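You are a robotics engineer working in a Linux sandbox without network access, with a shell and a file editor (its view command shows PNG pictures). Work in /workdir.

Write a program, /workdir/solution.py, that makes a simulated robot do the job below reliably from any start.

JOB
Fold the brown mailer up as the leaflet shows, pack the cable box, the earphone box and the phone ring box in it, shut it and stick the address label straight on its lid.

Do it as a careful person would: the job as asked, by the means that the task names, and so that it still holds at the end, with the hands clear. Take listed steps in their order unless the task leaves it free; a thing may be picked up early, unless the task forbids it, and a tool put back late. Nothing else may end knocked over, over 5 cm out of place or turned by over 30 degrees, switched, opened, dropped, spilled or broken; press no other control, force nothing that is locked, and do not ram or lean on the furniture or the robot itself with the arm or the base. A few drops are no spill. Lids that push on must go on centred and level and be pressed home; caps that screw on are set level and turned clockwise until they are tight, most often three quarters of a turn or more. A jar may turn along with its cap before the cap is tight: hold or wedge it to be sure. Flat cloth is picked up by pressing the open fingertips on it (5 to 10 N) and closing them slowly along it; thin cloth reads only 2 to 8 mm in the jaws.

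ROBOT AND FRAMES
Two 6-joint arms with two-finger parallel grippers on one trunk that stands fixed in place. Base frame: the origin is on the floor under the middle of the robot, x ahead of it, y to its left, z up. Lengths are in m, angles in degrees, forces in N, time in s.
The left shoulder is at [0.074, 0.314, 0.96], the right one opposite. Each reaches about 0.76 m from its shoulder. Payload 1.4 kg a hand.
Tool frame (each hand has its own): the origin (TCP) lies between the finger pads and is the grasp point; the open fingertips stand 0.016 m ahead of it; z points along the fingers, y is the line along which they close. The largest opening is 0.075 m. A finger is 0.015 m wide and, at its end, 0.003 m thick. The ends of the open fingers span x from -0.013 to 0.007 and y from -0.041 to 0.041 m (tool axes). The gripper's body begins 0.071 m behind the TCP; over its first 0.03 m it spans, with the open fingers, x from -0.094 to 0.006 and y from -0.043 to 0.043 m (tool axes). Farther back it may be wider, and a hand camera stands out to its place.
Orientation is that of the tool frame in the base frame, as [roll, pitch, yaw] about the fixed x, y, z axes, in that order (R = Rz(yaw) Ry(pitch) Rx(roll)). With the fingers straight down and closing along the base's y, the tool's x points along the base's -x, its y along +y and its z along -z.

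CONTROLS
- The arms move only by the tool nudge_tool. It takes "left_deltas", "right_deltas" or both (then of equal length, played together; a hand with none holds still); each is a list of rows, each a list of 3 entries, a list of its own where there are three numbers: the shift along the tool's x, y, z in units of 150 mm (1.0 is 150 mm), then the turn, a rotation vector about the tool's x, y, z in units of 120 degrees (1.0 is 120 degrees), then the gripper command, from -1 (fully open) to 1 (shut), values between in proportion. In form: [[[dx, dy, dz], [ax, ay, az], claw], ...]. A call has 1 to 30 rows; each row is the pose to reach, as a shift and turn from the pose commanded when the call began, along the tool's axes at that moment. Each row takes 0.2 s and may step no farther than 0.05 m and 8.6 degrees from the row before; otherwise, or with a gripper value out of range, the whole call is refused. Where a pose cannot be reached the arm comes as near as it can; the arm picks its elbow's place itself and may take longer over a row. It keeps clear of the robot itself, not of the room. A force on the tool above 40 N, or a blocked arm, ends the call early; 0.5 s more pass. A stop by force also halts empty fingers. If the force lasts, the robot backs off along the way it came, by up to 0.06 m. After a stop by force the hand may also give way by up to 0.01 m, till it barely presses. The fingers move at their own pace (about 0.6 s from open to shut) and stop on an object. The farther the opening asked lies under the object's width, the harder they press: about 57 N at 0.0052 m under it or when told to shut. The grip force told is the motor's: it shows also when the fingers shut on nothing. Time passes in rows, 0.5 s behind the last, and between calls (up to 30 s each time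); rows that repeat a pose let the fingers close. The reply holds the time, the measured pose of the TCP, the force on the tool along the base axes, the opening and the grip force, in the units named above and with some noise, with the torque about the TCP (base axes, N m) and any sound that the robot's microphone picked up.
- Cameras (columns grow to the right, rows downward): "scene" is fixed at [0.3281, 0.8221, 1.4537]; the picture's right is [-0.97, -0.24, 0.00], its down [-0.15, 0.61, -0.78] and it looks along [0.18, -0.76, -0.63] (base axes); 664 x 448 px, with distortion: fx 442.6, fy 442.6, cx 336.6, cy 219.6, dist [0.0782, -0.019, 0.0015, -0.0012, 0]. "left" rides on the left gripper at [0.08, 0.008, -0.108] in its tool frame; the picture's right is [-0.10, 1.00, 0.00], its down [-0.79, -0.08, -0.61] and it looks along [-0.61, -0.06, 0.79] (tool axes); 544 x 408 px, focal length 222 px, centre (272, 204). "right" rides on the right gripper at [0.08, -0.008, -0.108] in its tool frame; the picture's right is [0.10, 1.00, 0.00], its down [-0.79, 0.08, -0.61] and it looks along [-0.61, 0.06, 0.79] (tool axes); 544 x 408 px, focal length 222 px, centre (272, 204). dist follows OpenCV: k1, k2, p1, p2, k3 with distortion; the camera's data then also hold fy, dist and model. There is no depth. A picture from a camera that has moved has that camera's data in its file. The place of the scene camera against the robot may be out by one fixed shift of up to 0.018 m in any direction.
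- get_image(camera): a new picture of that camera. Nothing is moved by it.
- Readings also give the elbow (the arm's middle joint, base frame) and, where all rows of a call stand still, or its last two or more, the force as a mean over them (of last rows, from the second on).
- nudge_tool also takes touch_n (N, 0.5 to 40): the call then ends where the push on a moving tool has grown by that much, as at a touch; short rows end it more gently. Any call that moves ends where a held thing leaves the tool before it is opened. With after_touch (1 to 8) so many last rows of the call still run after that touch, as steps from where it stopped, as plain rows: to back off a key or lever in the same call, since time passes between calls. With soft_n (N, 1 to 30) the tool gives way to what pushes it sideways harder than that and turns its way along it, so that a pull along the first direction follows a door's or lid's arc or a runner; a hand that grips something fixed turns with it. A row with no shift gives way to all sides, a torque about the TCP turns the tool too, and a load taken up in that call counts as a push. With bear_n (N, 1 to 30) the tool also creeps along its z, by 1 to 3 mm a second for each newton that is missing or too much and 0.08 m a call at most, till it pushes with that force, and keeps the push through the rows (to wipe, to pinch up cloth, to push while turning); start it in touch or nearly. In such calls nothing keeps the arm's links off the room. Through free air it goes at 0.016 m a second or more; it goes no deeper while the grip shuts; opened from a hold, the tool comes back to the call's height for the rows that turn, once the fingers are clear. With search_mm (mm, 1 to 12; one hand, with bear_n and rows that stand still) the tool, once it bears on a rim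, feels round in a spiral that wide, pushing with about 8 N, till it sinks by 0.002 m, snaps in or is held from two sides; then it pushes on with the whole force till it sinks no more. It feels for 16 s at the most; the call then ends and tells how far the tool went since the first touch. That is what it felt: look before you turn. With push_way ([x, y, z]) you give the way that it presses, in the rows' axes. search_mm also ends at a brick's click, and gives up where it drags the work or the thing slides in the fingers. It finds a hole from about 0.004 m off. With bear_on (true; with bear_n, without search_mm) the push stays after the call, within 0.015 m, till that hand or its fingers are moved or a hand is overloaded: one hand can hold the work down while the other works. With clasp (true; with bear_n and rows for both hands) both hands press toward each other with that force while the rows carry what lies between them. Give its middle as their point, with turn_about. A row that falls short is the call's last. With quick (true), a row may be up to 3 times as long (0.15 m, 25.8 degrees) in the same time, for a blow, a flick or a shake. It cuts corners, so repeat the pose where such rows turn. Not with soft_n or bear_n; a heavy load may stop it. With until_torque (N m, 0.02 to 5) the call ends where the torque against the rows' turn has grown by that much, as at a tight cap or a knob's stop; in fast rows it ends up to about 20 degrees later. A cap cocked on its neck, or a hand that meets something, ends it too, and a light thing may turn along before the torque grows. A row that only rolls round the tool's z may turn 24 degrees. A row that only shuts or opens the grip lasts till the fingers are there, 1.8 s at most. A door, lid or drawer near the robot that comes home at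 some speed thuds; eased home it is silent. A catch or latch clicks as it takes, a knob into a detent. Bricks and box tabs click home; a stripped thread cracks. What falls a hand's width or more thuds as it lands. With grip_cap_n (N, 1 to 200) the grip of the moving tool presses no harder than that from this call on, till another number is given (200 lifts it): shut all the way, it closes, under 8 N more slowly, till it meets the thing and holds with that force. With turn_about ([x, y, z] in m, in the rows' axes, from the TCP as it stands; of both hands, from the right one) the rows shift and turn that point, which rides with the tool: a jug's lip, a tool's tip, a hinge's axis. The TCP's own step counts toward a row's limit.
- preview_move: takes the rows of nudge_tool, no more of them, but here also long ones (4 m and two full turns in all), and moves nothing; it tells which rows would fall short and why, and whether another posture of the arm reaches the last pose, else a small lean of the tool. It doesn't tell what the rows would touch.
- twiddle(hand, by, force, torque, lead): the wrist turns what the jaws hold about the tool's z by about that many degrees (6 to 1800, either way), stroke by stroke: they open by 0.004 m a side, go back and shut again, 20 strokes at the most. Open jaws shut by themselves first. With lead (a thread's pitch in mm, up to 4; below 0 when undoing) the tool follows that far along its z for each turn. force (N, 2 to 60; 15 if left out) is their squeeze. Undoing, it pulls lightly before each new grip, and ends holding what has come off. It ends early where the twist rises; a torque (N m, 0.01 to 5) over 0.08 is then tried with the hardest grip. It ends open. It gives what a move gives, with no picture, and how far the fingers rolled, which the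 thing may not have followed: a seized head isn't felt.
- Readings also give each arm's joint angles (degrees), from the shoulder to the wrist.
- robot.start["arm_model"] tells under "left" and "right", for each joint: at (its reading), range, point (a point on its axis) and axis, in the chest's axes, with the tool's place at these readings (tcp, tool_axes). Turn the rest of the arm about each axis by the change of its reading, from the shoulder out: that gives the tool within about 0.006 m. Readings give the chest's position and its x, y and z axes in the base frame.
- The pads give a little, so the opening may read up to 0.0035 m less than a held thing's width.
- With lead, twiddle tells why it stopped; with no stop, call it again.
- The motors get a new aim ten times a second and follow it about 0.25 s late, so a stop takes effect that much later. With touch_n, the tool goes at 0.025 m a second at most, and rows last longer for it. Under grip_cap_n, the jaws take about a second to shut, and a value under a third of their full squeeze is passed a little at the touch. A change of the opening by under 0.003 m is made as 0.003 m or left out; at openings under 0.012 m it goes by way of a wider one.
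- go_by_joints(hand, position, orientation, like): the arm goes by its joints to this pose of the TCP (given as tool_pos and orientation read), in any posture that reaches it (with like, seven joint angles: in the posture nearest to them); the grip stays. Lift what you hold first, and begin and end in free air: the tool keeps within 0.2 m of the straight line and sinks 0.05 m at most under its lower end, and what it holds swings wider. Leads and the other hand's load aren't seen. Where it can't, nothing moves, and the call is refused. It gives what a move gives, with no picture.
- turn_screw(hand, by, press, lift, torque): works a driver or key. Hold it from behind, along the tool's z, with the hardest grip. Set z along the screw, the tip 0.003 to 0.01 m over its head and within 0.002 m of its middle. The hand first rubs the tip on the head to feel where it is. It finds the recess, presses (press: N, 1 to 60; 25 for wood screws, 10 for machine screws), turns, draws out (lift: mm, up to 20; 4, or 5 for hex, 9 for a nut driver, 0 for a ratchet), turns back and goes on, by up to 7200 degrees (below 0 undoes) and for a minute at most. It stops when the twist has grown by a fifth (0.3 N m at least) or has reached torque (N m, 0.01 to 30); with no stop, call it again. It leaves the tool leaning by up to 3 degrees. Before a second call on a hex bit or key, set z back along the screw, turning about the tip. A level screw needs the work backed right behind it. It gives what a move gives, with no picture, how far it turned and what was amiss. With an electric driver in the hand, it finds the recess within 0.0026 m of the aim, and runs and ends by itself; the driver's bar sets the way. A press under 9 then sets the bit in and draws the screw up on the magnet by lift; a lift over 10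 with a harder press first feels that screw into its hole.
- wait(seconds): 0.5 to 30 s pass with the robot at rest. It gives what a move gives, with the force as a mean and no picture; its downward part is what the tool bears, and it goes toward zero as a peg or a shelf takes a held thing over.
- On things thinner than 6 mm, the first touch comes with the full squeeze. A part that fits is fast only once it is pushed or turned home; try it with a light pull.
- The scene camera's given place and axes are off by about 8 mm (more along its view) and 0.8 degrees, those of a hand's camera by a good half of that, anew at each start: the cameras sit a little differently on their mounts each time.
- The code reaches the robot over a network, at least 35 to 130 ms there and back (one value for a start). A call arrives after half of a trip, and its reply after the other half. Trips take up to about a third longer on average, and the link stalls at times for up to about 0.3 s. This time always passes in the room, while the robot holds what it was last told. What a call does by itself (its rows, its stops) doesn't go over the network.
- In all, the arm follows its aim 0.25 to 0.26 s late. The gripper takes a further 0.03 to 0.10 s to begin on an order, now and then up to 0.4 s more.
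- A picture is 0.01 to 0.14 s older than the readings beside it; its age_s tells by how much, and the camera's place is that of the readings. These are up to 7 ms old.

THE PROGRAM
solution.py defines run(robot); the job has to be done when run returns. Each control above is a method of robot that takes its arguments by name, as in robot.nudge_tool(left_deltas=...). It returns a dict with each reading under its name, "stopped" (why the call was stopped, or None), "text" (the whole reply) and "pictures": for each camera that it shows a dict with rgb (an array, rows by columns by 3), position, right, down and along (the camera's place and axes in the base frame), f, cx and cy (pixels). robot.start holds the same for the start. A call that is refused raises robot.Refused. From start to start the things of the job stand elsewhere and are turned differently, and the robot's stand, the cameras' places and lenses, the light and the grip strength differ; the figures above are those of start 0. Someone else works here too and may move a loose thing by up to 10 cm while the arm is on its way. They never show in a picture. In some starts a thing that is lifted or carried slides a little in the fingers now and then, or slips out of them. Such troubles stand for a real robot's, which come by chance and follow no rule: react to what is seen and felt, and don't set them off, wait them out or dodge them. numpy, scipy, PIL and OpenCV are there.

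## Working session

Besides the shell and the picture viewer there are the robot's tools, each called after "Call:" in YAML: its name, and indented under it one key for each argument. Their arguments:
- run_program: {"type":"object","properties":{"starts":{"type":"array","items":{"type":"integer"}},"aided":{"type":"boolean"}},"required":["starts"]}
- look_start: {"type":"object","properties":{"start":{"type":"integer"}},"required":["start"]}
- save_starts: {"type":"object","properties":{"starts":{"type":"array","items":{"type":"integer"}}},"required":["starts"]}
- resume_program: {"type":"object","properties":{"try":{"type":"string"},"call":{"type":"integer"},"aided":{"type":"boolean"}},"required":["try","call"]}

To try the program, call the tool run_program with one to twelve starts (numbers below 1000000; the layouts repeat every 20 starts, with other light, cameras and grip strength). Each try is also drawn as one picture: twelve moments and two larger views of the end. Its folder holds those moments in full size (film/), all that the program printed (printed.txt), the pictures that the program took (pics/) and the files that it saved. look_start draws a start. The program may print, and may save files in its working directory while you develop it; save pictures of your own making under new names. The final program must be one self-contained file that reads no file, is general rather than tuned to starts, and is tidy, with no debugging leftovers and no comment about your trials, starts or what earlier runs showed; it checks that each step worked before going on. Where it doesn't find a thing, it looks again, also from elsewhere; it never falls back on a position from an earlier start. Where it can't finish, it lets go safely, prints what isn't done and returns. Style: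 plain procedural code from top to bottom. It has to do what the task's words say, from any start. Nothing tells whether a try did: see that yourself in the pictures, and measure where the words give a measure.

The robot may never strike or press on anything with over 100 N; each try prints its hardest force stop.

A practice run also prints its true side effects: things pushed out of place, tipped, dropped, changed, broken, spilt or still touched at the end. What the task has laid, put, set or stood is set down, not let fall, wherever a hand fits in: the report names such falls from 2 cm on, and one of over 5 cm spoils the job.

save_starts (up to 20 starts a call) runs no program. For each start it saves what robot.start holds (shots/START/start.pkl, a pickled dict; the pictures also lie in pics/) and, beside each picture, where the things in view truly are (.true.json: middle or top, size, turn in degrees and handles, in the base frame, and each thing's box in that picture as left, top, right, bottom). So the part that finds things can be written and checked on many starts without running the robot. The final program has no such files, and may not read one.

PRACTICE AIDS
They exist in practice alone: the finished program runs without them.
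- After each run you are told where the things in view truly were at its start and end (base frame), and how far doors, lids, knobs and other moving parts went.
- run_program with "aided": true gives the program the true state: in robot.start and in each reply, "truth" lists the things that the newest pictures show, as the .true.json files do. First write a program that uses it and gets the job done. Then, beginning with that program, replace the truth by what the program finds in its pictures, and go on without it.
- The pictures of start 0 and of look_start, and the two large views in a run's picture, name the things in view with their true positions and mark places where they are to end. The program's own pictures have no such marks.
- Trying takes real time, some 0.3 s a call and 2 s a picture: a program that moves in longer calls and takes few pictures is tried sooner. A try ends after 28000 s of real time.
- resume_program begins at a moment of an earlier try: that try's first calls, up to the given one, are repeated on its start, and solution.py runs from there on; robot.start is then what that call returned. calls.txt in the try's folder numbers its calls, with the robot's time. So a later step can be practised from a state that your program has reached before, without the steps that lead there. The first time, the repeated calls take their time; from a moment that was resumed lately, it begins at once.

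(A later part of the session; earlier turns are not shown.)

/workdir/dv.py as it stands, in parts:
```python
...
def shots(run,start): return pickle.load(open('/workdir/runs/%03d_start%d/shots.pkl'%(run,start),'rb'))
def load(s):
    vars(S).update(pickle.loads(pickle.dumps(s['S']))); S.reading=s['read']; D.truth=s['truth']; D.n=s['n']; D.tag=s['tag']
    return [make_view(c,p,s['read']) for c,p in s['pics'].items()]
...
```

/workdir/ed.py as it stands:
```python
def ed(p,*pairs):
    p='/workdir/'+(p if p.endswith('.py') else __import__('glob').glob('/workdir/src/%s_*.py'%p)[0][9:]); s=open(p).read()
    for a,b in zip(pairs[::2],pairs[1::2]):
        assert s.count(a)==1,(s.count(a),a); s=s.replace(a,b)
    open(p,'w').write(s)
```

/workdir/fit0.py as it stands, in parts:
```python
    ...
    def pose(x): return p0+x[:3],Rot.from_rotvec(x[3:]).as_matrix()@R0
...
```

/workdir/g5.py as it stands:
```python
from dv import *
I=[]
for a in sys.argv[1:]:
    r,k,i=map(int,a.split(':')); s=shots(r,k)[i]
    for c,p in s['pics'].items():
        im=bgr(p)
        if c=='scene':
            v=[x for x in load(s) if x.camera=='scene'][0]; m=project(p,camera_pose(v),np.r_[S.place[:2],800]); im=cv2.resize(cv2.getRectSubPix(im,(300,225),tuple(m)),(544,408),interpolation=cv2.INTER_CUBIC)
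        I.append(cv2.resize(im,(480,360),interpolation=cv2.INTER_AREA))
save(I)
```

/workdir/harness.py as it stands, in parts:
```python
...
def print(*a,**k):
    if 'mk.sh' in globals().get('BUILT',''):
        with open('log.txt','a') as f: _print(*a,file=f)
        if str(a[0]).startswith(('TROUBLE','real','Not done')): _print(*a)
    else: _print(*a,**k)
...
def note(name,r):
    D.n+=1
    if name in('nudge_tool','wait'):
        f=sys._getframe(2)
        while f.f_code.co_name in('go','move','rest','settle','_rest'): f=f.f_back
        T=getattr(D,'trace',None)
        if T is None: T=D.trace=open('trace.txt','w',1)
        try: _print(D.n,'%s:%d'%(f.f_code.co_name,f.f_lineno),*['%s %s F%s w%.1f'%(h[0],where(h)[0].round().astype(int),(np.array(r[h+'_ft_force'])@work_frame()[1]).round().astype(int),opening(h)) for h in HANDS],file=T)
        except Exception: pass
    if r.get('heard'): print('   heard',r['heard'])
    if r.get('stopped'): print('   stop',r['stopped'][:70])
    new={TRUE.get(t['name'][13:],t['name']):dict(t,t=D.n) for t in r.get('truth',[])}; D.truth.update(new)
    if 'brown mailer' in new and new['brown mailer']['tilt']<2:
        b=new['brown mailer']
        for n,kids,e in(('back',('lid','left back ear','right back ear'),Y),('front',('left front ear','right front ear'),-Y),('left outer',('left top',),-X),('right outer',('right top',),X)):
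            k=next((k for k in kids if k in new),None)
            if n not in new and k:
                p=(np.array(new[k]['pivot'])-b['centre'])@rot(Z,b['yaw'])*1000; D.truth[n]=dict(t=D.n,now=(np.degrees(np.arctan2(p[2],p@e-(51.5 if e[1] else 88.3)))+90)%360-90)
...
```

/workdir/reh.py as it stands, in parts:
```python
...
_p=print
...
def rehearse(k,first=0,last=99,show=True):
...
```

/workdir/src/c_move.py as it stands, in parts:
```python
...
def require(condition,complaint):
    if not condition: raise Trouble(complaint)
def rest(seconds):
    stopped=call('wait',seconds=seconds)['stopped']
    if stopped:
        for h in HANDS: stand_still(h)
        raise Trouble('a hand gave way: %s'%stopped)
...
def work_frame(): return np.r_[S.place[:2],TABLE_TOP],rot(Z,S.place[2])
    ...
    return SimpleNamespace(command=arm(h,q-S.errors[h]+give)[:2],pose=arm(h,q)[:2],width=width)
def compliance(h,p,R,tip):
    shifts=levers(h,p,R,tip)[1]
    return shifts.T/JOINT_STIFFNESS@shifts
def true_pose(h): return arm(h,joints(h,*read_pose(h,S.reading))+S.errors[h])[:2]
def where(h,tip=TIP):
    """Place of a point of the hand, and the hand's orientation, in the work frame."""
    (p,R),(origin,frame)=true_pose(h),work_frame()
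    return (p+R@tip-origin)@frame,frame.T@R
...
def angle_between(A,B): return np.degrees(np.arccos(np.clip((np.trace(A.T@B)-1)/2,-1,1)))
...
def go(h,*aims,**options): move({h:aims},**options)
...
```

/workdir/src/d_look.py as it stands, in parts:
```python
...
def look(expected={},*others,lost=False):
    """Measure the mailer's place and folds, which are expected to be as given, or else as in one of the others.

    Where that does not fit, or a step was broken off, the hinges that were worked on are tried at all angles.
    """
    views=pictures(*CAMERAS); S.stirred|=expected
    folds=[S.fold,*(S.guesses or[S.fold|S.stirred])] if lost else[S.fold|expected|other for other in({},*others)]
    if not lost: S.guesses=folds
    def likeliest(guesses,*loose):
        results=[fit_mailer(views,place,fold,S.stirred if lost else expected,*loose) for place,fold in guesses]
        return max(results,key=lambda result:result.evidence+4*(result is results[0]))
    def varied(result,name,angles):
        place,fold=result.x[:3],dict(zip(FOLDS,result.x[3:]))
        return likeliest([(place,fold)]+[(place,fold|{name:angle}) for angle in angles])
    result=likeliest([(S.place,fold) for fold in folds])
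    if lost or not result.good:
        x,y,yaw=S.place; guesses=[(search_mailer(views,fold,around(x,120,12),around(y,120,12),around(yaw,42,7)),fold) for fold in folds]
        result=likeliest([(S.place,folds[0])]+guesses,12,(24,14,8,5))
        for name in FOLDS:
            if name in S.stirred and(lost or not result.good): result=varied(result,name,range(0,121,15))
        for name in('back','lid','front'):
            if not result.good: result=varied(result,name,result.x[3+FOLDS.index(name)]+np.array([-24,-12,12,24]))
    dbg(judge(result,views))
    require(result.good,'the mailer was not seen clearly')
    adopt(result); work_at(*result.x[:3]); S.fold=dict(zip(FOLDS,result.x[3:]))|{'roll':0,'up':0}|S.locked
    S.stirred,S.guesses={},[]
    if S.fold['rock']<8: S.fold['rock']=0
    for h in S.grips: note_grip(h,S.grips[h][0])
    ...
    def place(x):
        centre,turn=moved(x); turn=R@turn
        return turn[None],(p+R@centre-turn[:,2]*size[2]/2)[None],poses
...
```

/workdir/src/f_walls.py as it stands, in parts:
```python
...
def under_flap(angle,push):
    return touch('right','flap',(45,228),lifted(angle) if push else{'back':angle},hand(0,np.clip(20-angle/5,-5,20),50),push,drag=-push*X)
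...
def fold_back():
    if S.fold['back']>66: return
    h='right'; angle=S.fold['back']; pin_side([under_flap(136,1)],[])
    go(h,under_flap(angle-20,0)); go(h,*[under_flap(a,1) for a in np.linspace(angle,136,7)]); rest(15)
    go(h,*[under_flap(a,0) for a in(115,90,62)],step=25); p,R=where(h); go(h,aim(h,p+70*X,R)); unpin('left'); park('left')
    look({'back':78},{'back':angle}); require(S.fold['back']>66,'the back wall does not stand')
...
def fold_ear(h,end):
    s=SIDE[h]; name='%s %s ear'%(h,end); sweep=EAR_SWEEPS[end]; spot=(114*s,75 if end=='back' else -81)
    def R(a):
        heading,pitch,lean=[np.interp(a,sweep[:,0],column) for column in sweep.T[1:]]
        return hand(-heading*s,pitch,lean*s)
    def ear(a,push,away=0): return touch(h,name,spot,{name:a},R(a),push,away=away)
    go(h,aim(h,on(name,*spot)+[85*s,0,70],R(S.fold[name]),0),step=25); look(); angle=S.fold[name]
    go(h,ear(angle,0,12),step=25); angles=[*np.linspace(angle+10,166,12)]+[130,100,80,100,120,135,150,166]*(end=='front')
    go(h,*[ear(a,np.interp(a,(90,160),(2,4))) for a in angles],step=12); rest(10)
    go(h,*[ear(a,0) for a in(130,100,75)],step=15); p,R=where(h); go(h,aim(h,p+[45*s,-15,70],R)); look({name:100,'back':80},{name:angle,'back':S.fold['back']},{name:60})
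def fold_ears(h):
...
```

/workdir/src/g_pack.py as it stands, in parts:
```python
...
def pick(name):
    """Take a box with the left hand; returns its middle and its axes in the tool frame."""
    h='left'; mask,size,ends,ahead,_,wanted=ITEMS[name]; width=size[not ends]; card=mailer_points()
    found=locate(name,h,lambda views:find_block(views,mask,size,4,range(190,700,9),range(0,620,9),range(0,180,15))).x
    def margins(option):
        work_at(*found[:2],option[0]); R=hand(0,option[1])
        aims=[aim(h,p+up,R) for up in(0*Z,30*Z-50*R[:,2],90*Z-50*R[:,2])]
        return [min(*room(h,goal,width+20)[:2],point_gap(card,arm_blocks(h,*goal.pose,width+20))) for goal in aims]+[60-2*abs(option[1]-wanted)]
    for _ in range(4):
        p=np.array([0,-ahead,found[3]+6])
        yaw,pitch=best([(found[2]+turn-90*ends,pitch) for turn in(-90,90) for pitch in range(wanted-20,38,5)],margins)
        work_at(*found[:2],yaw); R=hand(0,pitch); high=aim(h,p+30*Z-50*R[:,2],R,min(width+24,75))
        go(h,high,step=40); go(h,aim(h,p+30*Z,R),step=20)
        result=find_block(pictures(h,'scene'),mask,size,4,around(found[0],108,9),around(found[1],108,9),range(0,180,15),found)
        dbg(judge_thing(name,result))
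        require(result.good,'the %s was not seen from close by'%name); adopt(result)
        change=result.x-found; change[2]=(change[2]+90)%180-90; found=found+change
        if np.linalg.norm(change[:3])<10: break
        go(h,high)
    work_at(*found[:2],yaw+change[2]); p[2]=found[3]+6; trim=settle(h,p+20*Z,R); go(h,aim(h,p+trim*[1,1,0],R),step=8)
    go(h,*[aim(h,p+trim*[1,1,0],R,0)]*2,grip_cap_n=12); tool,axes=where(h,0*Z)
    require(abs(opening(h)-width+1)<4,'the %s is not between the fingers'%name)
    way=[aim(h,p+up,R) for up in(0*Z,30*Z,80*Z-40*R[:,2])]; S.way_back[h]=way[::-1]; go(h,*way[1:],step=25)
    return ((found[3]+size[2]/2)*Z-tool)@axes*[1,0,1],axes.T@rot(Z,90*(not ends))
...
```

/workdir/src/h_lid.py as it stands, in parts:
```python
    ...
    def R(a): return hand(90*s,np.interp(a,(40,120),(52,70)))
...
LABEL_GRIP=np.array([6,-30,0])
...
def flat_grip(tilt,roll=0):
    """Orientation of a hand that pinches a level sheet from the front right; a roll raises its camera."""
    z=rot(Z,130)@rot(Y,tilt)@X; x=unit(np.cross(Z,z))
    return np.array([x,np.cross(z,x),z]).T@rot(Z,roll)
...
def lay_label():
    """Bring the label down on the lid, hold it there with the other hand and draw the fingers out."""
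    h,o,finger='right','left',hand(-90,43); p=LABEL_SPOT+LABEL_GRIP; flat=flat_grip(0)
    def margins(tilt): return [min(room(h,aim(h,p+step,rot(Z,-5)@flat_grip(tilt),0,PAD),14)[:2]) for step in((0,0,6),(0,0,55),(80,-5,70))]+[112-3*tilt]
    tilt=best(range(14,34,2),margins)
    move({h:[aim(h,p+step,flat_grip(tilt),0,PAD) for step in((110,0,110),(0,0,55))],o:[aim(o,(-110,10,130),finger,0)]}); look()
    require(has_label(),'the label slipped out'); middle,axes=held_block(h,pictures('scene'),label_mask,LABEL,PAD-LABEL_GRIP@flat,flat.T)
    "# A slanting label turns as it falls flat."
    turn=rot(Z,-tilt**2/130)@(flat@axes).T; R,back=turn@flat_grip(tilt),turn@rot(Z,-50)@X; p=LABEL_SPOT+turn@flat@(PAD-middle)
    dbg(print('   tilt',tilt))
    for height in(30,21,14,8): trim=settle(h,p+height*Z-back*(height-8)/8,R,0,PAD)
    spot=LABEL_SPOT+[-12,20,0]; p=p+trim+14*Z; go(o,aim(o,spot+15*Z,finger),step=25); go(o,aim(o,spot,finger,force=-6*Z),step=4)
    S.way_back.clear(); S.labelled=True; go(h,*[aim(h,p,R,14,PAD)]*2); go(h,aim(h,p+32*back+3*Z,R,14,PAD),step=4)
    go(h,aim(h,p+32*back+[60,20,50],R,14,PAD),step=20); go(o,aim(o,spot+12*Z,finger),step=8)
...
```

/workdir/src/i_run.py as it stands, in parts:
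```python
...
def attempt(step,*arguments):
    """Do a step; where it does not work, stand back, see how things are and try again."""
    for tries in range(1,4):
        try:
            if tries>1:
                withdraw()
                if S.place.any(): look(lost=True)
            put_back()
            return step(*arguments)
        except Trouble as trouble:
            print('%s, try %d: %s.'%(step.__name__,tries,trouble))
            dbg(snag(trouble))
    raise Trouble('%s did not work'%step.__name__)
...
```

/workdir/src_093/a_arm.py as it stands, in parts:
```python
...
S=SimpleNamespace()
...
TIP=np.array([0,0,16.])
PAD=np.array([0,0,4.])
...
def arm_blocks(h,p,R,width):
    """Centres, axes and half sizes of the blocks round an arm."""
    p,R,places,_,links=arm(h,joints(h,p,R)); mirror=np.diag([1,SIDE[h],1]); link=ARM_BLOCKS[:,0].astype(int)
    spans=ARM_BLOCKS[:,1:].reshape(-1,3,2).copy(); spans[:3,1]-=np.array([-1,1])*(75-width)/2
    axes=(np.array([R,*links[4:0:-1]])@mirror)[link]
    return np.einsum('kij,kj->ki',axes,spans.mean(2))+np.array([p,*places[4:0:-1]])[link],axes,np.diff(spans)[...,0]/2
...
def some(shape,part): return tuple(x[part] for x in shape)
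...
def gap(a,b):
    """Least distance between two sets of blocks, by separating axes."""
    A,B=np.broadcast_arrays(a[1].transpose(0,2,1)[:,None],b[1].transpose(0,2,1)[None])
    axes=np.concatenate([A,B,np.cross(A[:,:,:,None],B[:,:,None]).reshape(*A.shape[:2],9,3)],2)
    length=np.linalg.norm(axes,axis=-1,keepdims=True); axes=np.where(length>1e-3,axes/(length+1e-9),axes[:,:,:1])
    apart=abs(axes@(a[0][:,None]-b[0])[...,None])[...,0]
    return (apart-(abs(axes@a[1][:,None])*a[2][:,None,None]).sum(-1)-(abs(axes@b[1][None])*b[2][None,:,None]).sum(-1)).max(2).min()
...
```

```bash
cd /workdir; cat > k8.py <<'E'
from dv import *
for k in (22,27,29,31,32,33,34,36,37,39):
    sh=shots(101,k)
    for i,s in enumerate(sh):
        if s['tag'].startswith('lay_label'):
            views=load(s); t=s['truth']['address label']; p,R=true_pose('right')
            if k==22: print(t,[n for n in s['truth'] if 'label' in n])
            print(k,i,t['t'],s['n'],'yaw %.1f tilt %.1f'%(t['yaw'],t['tilt']),'mailer %.1f'%s['truth']['brown mailer']['yaw'],'est %.1f'%S.place[2],'tool heading %.1f tilt %.1f'%(np.degrees(np.arctan2(R[1,2],R[0,2]))-130,np.degrees(np.arcsin(-R[2,2]))),'roll %.1f'%np.degrees(np.arcsin(R[2,0])),'centre in tool',((np.array(t['centre'])*1000-p)@R).round(),'final %.1f'%(sh[-1]['truth']['address label']['yaw']-sh[-1]['truth']['brown mailer']['yaw']))
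print(PAD-LABEL_GRIP@flat_grip(0))
E
python3 k8.py; python3 g5.py 101:37:93 101:37:94 101:22:94 101:22:95
```

```text
{'name': 'address label', 'centre': [0.407, 0.014, 0.848], 'size': [0.056, 0.078, 0.0], 'yaw': -98.0, 'tilt': 36, 'foot_top_z': [0.821, 0.876], 't': 865} ['address label', 'label feeder']
22 95 865 865 yaw -98.0 tilt 36.0 mailer -102.0 est -104.8 tool heading -104.5 tilt 31.8 roll 0.2 centre in tool [-11.  -2.  37.] final -6.0
27 90 827 827 yaw -89.0 tilt 32.0 mailer -95.0 est -95.5 tool heading -95.1 tilt 28.6 roll -0.1 centre in tool [-9. -4. 29.] final 0.0
29 92 842 842 yaw -92.0 tilt 32.0 mailer -98.0 est -98.6 tool heading -98.5 tilt 28.3 roll 0.3 centre in tool [-13.   1.  38.] final 0.0
31 91 821 821 yaw -92.0 tilt 30.0 mailer -98.0 est -96.6 tool heading -96.0 tilt 26.3 roll 0.3 centre in tool [-24.  -4.  34.] final 1.0
32 97 889 889 yaw -94.0 tilt 34.0 mailer -101.0 est -100.4 tool heading -100.8 tilt 30.6 roll -0.2 centre in tool [-26.   0.  38.] final 0.0
33 95 845 845 yaw -88.0 tilt 33.0 mailer -95.0 est -95.8 tool heading -96.0 tilt 28.7 roll -0.1 centre in tool [-9. -4. 27.] final 1.0
34 94 839 839 yaw -93.0 tilt 34.0 mailer -101.0 est -99.0 tool heading -99.5 tilt 30.3 roll -0.3 centre in tool [-29.  -4.  31.] final 4.0
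36 98 875 875 yaw -101.0 tilt 36.0 mailer -108.0 est -106.3 tool heading -106.5 tilt 32.9 roll -0.6 centre in tool [-25.  -3.  29.] final -2.0
37 94 853 853 yaw -91.0 tilt 34.0 mailer -97.0 est -97.7 tool heading -97.2 tilt 30.0 roll 0.3 centre in tool [-11.  -7.  28.] final -6.0
39 96 877 877 yaw -89.0 tilt 33.0 mailer -96.0 est -95.1 tool heading -94.6 tilt 29.0 roll -0.1 centre in tool [-17.  -8.  21.] final 0.0
[-14.7   0.   30.8]
```

View /workdir/v/a.png

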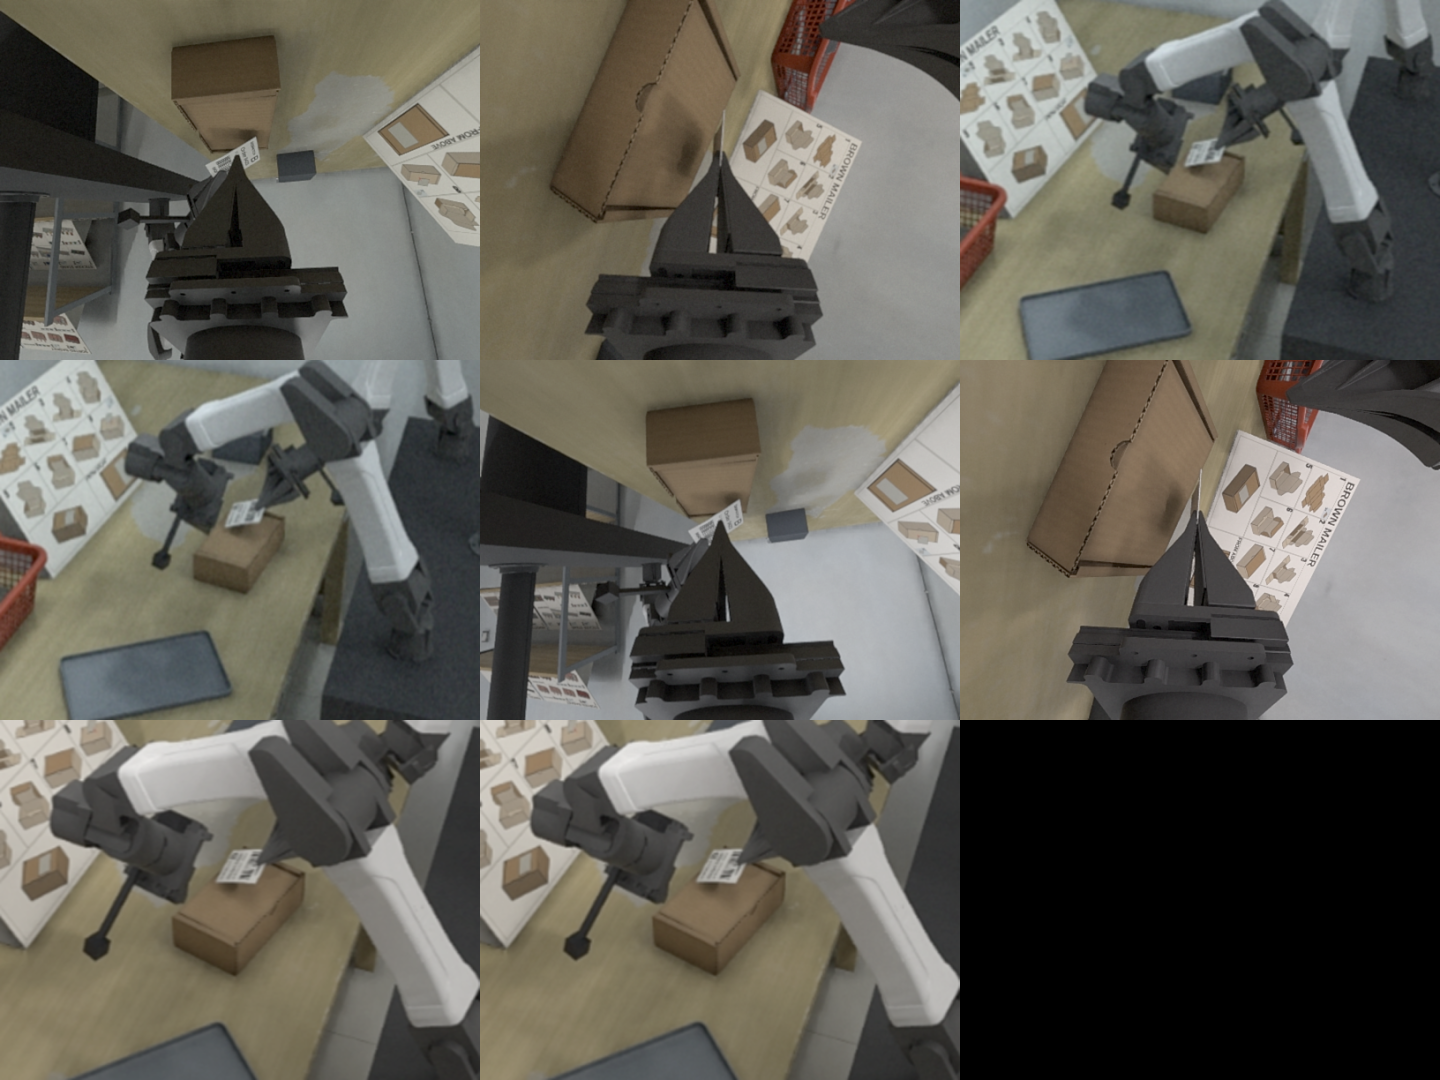

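```bash
cd /workdir; cp -r src src_101; cat > e7.py <<'E'
from ed import ed
ed('c_move.py','''def compliance(''','''def offset(goal,by):
    """An aim shifted along the base's axes."""
    return SimpleNamespace(command=(goal.command[0]+by,goal.command[1]),pose=(goal.pose[0]+by,goal.pose[1]),width=goal.width)
def compliance(''')
ed('f_walls.py','''go(h,ear(angle,0,12),step=25); angles''','''start=ear(angle,0,12); go(h,offset(start,35*Z),start,step=25); angles''',
'''look({name:100,'back':80},{name:angle,'back':S.fold['back']},{name:60})''','''look({name:100,'back':80},{name:angle},{name:angle,'back':S.fold['back']},{name:60})''',
'''    go(h,under_flap(angle-20,0)); go(h,*[under_flap(a,1) for a in np.linspace(angle,136,7)]); rest(15)''',
'''    start=under_flap(angle-20,0); right=work_frame()[1][:,0]
    if where(h)[0][0]>100: go(h,offset(start,100*right+70*Z),offset(start,80*right+4*Z))
    go(h,start); go(h,*[under_flap(a,1) for a in np.linspace(angle,136,7)]); rest(15)''')
ed('d_look.py','''S.stirred|=expected
''','''S.stirred|=expected; S.worked|=set(S.stirred)
''','''if name in S.stirred and(lost or not result.good): result=varied(result,name,range(0,121,15))''','''if name in S.worked and(lost or not result.good): result=varied(result,name,range(-45*(name[-3:]=='ear'),121,15))''')
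ed('i_run.py','''    for tries in range(1,4):
        try:
            if tries>1''','''    S.worked=set()
    for tries in range(1,4):
        try:
            if tries>1''')
ed('g_pack.py',"require(result.good,'the %s was not seen from close by'%name)","require(result.good or result.found>max(11,result.missed),'the %s was not seen from close by'%name)")
ed('h_lid.py','''    "# A slanting label turns as it falls flat."
''','''    "# From so far away, only a clear turn in the fingers can be told. A slanting label also turns as it falls flat."
    if angle_between(axes,flat.T)<5: axes=flat.T
''')
E
python3 e7.py; cat ed.py; grep -n "worked" src/*.py | cut -c1-150; python3 -c "import black" ; python3 -c "import yapf"; python3 -c "import autopep8"; python3 -c "import pyflakes"; python3 -V
```

```text
def ed(p,*pairs):
    p='/workdir/'+(p if p.endswith('.py') else __import__('glob').glob('/workdir/src/%s_*.py'%p)[0][9:]); s=open(p).read()
    for a,b in zip(pairs[::2],pairs[1::2]):
        assert s.count(a)==1,(s.count(a),a); s=s.replace(a,b)
    open(p,'w').write(s)
src/d_look.py:22:    Where that does not fit, or a step was broken off, the hinges that were worked on are tried at all angles.
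src/f_walls.py:71:    """Take the mailer to the place where it is worked on, if it has strayed from there."""
src/h_lid.py:4:    """Stand the box where its lid can be worked from both sides."""
Python 3.13.15Traceback (most recent call last):
  File "/workdir/e7.py", line 2, in <module>
    ed('c_move.py','''def compliance(''','''def offset(goal,by):
    ~~^^^^^^^^^^^^^^^^^^^^^^^^^^^^^^^^^^^^^^^^^^^^^^^^^^^^^^^^^^
        """An aim shifted along the base's axes."""
        ^^^^^^^^^^^^^^^^^^^^^^^^^^^^^^^^^^^^^^^^^^^
        return SimpleNamespace(command=(goal.command[0]+by,goal.command[1]),pose=(goal.pose[0]+by,goal.pose[1]),width=goal.width)
        ^^^^^^^^^^^^^^^^^^^^^^^^^^^^^^^^^^^^^^^^^^^^^^^^^^^^^^^^^^^^^^^^^^^^^^^^^^^^^^^^^^^^^^^^^^^^^^^^^^^^^^^^^^^^^^^^^^^^^^^^^
    def compliance(''')
    ^^^^^^^^^^^^^^^^^^^
  File "/workdir/ed.py", line 2, in ed
    p='/workdir/'+(p if p.endswith('.py') else __import__('glob').glob('/workdir/src/%s_*.py'%p)[0][9:]); s=open(p).read()
                                                                                                            ~~~~^^^
FileNotFoundError: [Errno 2] No such file or directory: '/workdir/c_move.py'
Traceback (most recent call last):
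  File "<string>", line 1, in <module>
    import black
ModuleNotFoundError: No module named 'black'
Traceback (most recent call last):
  File "<string>", line 1, in <module>
    import yapf
ModuleNotFoundError: No module named 'yapf'
Traceback (most recent call last):
  File "<string>", line 1, in <module>
    import autopep8
ModuleNotFoundError: No module named 'autopep8'
Traceback (most recent call last):
  File "<string>", line 1, in <module>
    import pyflakes
ModuleNotFoundError: No module named 'pyflakes'
```

```bash
cd /workdir; diff -rq src src_101; sed -i "s/ed('c_move.py'/ed('c'/; s/ed('f_walls.py'/ed('f'/; s/ed('d_look.py'/ed('d'/; s/ed('i_run.py'/ed('i'/; s/ed('g_pack.py'/ed('g'/; s/ed('h_lid.py'/ed('h'/" e7.py; echo "ed('i','stirred={},','stirred={},worked=set(),')" >> e7.py; python3 e7.py; diff -r src src_101 | grep '^<' | cut -c1-170; cat rr.sh; wc -l reh.py
```

```text
< def offset(goal,by):
<     """An aim shifted along the base's axes."""
<     return SimpleNamespace(command=(goal.command[0]+by,goal.command[1]),pose=(goal.pose[0]+by,goal.pose[1]),width=goal.width)
<     views=pictures(*CAMERAS); S.stirred|=expected; S.worked|=set(S.stirred)
<             if name in S.worked and(lost or not result.good): result=varied(result,name,range(-45*(name[-3:]=='ear'),121,15))
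<     start=under_flap(angle-20,0); right=work_frame()[1][:,0]
<     if where(h)[0][0]>100: go(h,offset(start,100*right+70*Z),offset(start,80*right+4*Z))
<     go(h,start); go(h,*[under_flap(a,1) for a in np.linspace(angle,136,7)]); rest(15)
<     start=ear(angle,0,12); go(h,offset(start,35*Z),start,step=25); angles=[*np.linspace(angle+10,166,12)]+[130,100,80,100,120,135,150,166]*(end=='front')
<     go(h,*[ear(a,0) for a in(130,100,75)],step=15); p,R=where(h); go(h,aim(h,p+[45*s,-15,70],R)); look({name:100,'back':80},{name:angle},{name:angle,'back':S.fold['back
<         require(result.good or result.found>max(11,result.missed),'the %s was not seen from close by'%name); adopt(result)
<     "# From so far away, only a clear turn in the fingers can be told. A slanting label also turns as it falls flat."
<     if angle_between(axes,flat.T)<5: axes=flat.T
<     vars(S).update(robot=robot,reading=robot.start,aims={},clicked=False,grips={},locked={},load=None,way_back={},labelled=False,tried=set(),stirred={},worked=set(),gue
<     S.worked=set()
#!/bin/bash
cd /workdir; export OMP_NUM_THREADS=1 OPENBLAS_NUM_THREADS=1
python3 reh.py $1 0 1 2 3 4 5 6 7 8 9 $2 $3 > r1.txt & python3 reh.py $1 10 11 12 13 14 15 16 17 18 19 $2 $3 > r2.txt; wait; cat r1.txt r2.txt | cut -c1-200 | grep -v "^   .*: $"
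69 reh.py
```

```bash
cd /workdir; cat > k9.py <<'E'
from dv import *
import time
def rep(s,*a,**k):
    global pictures
    views=load(s); S.worked=k.pop('worked',set()); import dv; dv.pictures=lambda *c:views; t=time.time()
    try: look(*a,**k)
    except Trouble as e: print(e)
    print('   %.1f s'%(time.time()-t))
n='left back ear'
sh=shots(101,25); rep(sh[44],{n:100,'back':80},{n:-45.6},{n:-45.6,'back':96},{n:60}); rep(sh[52],lost=True,worked={n,'left front ear','back','front'})
for k,i in((22,31),(27,28),(32,30)):
    s=shots(101,k)[i]; rep(s,{n:100,'back':80},{n:-45.6},{n:-45.6,'back':96},{n:60})
E
python3 k9.py; (./rr.sh 3-8 | tail -30)
```

```text
  -1 fold_ear 161/2 [402 -94 -99] e [0 2 0] front=79(+2) back=81(-1) lbe=-44(-1) 
   1.0 s
  -1  126/1 [404 -97 -99] e [-1  1  1] front=57(-3) rbe=-44(-4) rw=16(+1) 
   12.8 s
  -1 fold_ear 115/3 [ 406  -55 -100] e [ 0 -2 -1] front=78(+2) lbe=103(-0) 
   0.8 s
  -1 fold_ear 126/4 [ 390  -39 -100] e [ 6 -1  0] 
   0.9 s
  -1 fold_ear 148/4 [ 404 -111 -100] e [-7  9  1] 
   0.9 s
0 t=254 
1 t=253 
2 t=253 
3 t=253 
4 t=251 
5 t=253 
6 t=250 push_flap [ 275   30 -100]: feeder r 7@push_flap:106
7 t=249 
8 t=250 
9 t=250 
10 t=253 
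11 t=251 
12 t=252 
13 t=253 
14 t=247 fold_earsle [ 385  -80 -100]: leaflet l -4@fold_ear:169
15 t=252 
16 t=251 
17 t=252 
18 t=249 
19 t=251 
```

```bash
cd /workdir; sed -n 169p src/f_walls.py | cut -c1-200; cat reh.py | cut -c1-260
```

```text
    start=ear(angle,0,12); go(h,offset(start,35*Z),start,step=25); angles=[*np.linspace(angle+10,166,12)]+[130,100,80,100,120,135,150,166]*(end=='front')
import sys,glob,pickle,time,traceback
def dbg(*a): pass
_p=print
def print(*a,**k):
    if k: _p(*a,**k)
for _f in sorted(glob.glob('/workdir/src/[a-z]_*.py')): exec(compile(open(_f).read(),_f,'exec'))
np.set_printoptions(precision=0,suppress=True,linewidth=200)
SKIP=[]; O=pickle.load(open('/workdir/obst.pkl','rb')); M={}; G=SimpleNamespace(step="",k=0,things=None,verbose=False,item=None)
def low(key,v):
    f=sys._getframe(2)
    while f.f_code.co_name in('go','park','settle','move'): f=f.f_back
    if v<M.get(key,(99,))[0] and (key[:4],f.f_code.co_name,f.f_lineno) not in SKIP and (key[:4],f.f_code.co_name) not in(*[('card',n) for n in('take_wall','rock','hold_lid','push_flap','stick_label')],('card','press_back'),('card','roll_side'),('card','pinch_s
def move(paths,step=30,**options):
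    rows={h:rows_along(S.aims[h],aims,step) for h,aims in paths.items()}; n=max(map(len,rows.values())); origin,frame=work_frame()
    athome=G.home(); card=sheet(S.fold)@frame.T+origin if athome or G.step not in('pack','stick_label') else G.card; athome|=G.step in('pack','stick_label'); G.rows+=n+3
    for i in range(n):
        at={h:rows[h][min(i,len(rows[h])-1)] if h in rows else S.aims[h] for h in HANDS}; sl={h:min(slack(h,*at[h].command),slack(h,*at[h].pose)) for h in HANDS}
        for h in rows: low('slack '+h[0],slack(h,*at[h].command))
        if min(sl.values())<-50: continue
        C={h:arm_blocks(h,*at[h].command,at[h].width) for h in HANDS}; low('hands',gap(C['left'],C['right']))
        for h in rows:
            T=arm_blocks(h,*at[h].pose,at[h].width); low('trunk '+h[0],gap(some(C[h],slice(9)),TRUNK)); low('table '+h[0],gap(some(T,slice(2,None)),TABLE))
            for name,shape in G.things.items():
                if not((name=='tray' and G.step=='pack') or (name=='feeder' and G.step=='stick_label')): low(name+' '+h[0],gap(T,shape))
            if athome and step>=25 and i<n-1 and h not in S.grips: low('card '+h[0],point_gap(card,some(T,slice(1,None))))
    S.aims|={h:rows[h][-1] for h in rows}
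def true_pose(h): return S.aims[h].pose
def look(expected={},*others,lost=False):
    S.fold=S.fold|expected; origin,frame=work_frame(); S.clicked=True; G.place=S.place; G.card=sheet(S.fold)@frame.T+origin
    for name,shape in G.things.items(): low('mailer-'+name,point_gap(sheet(S.fold)@frame.T+origin,shape))
    for h in S.grips: note_grip(h,S.grips[h][0])
def rest(t): G.rows+=5*t
def has_label(): return True
def require(*a): pass
def opening(h): return 8 if G.step!='pack' else 99
def pictures(*a): return []
def adopt(r): pass
_w=work_at
def work_at(*a):
    _w(*a)
    if G.things and sys._getframe(1).f_code.co_name=='drag':
        for name,shape in G.things.items(): low('mailer-'+name,point_gap(sheet(S.fold)@work_frame()[1].T+work_frame()[0],shape))
def judge_thing(*a): pass
def truth(name): return SimpleNamespace(x=O[G.k].get({'label':'address label'}.get(name,name),O[G.k]['tray']*[1,1,1,0]+[0,0,0,4]).copy(),good=True)
def locate(name,h,finder): G.item=name; park(h); return truth(name)
def find_block(*a): return truth(G.item)
def held_block(h,v,k,s,m,a): return m,a
def fit_thing(v,m,s,f,x,*a): return SimpleNamespace(x=x,good=True,found=1,missed=0)
def is_packed(name): return True
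def read_pose0(*a): pass
LIMIT=dict(slack=4,hands=8,trunk=10,table=4,feeder=8,tray=6,leaflet=8,card=3,mailer=4)
def rehearse(k,first=0,last=99,show=True):
    G.k=k; G.rows=0; begin(SimpleNamespace(start=pickle.load(open('/workdir/shots/%d/start.pkl'%k,'rb')))); G.things={}; G.home=lambda:abs(S.place-G.place).max()<1; G.place=np.zeros(3); G.step=''
    work_at(*O[k]['brown mailer'][:3]); park(*HANDS,width=75); survey(); G.things=S.obstacles; out=[]
    for i,(step,*a) in enumerate(STEPS):
        if i<2 or i>last: continue
        M.clear(); G.step=step.__name__
        try:
            step(*a)
            if 'w' in sys.argv: keep=dict(S.aims),dict(S.grips),dict(S.fold); withdraw(); S.aims,S.grips,S.fold=keep
        except Trouble as e: out.append('%s TROUBLE %s %s'%(step.__name__,e,[f.name for f in traceback.extract_tb(e.__traceback__)][1:3])); break
        bad=['%s %.0f@%s:%d'%(key,*v) for key,v in M.items() if v[0]<LIMIT[key.replace('-',' ').split()[0]]]
        if i>=first and(bad or G.verbose): out.append('%s%s %s: %s'%(step.__name__,''.join(x[:2] for x in a),S.place.round().astype(int),', '.join(bad)))
    if show: print(k,'t=%.0f'%(G.rows/5),'\n   '.join(out),flush=True)
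if __name__=='__main__':
    G.verbose='v' in sys.argv
    a,b=map(int,sys.argv[1].split('-'))
    for k in sys.argv[2:]:
        if k not in 'vw': rehearse(int(k),a,b)
```

```bash
cd /workdir; cat > k10.py <<'E'
import sys; sys.argv=['x']
exec(open('reh.py').read().split("if __name__")[0])
G.verbose=False
_m=move
def move(paths,step=30,**o):
    if sys._getframe(2).f_code.co_name=='fold_ear' and 'left' in paths:
        for g in paths['left'][:3]:
            T=arm_blocks('left',*g.pose,0); origin,frame=work_frame()
            _p(sys._getframe(2).f_lineno,((g.pose[0]+g.pose[1]@TIP-origin)@frame).round(),[round(gap(some(T,[i]),G.things['leaflet'])) for i in range(8)])
    _m(paths,step,**o)
rehearse(14,8,8); _p(O[14])
E
python3 k10.py | cut -c1-300
```

```text
168 [-191.   68.   98.] [94, 66, 36, 28, 62, 171, 130, 72]
169 [-79.  96.  66.] [78, 51, 21, 13, 47, 156, 115, 56]
169 [-79.  96.  31.] [61, 33, 3, -4, 29, 138, 98, 39]
170 [-97.  82.  30.] [68, 41, 11, 4, 38, 146, 106, 47]
170 [-109.   70.   28.] [74, 48, 20, 12, 47, 154, 115, 56]
170 [-114.   56.   26.] [84, 59, 33, 26, 62, 167, 129, 72]
171 [-70.  23.  21.] [128, 128, 137, 148, 188, 254, 229, 213]
171 [-88.  18.  21.] [132, 129, 141, 154, 193, 261, 233, 218]
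171 [-102.   23.   21.] [123, 120, 128, 139, 178, 251, 222, 203]
171 [-147.    8.   91.] [156, 158, 166, 177, 217, 274, 261, 240]
168 [-199.  -56.  101.] [200, 180, 159, 149, 182, 256, 235, 192]
169 [-114.  -91.   61.] [233, 207, 187, 176, 209, 283, 262, 219]
169 [-114.  -91.   26.] [227, 194, 169, 158, 192, 267, 245, 202]
170 [-116.  -67.   29.] [203, 172, 153, 143, 178, 252, 231, 189]
170 [-116.  -53.   31.] [188, 164, 147, 140, 176, 250, 229, 188]
170 [-112.  -43.   33.] [174, 159, 146, 140, 178, 250, 231, 192]
171 [-75. -26.  35.] [170, 167, 168, 176, 216, 284, 266, 236]
171 [-87. -26.  35.] [167, 163, 163, 169, 210, 276, 259, 230]
171 [-97. -29.  34.] [167, 159, 155, 157, 197, 267, 249, 217]
171 [-142.  -44.  104.] [205, 197, 193, 195, 235, 305, 287, 254]
14 t=247 fold_earsle [ 385  -80 -100]: leaflet l -4@fold_ear:169
{'tray': array([401., 325.,  15.,  -0.]), 'leaflet': array([564.,  -4., -86.]), 'brown mailer': array([242., -47., -73.,   4.]), 'cable box': array([473., 324., -73.,   4.]), 'earphone box': array([397., 305., -81.,   4.]), 'phone ring box': array([321., 286., -70.,   4.]), 'address label': array([ 
```

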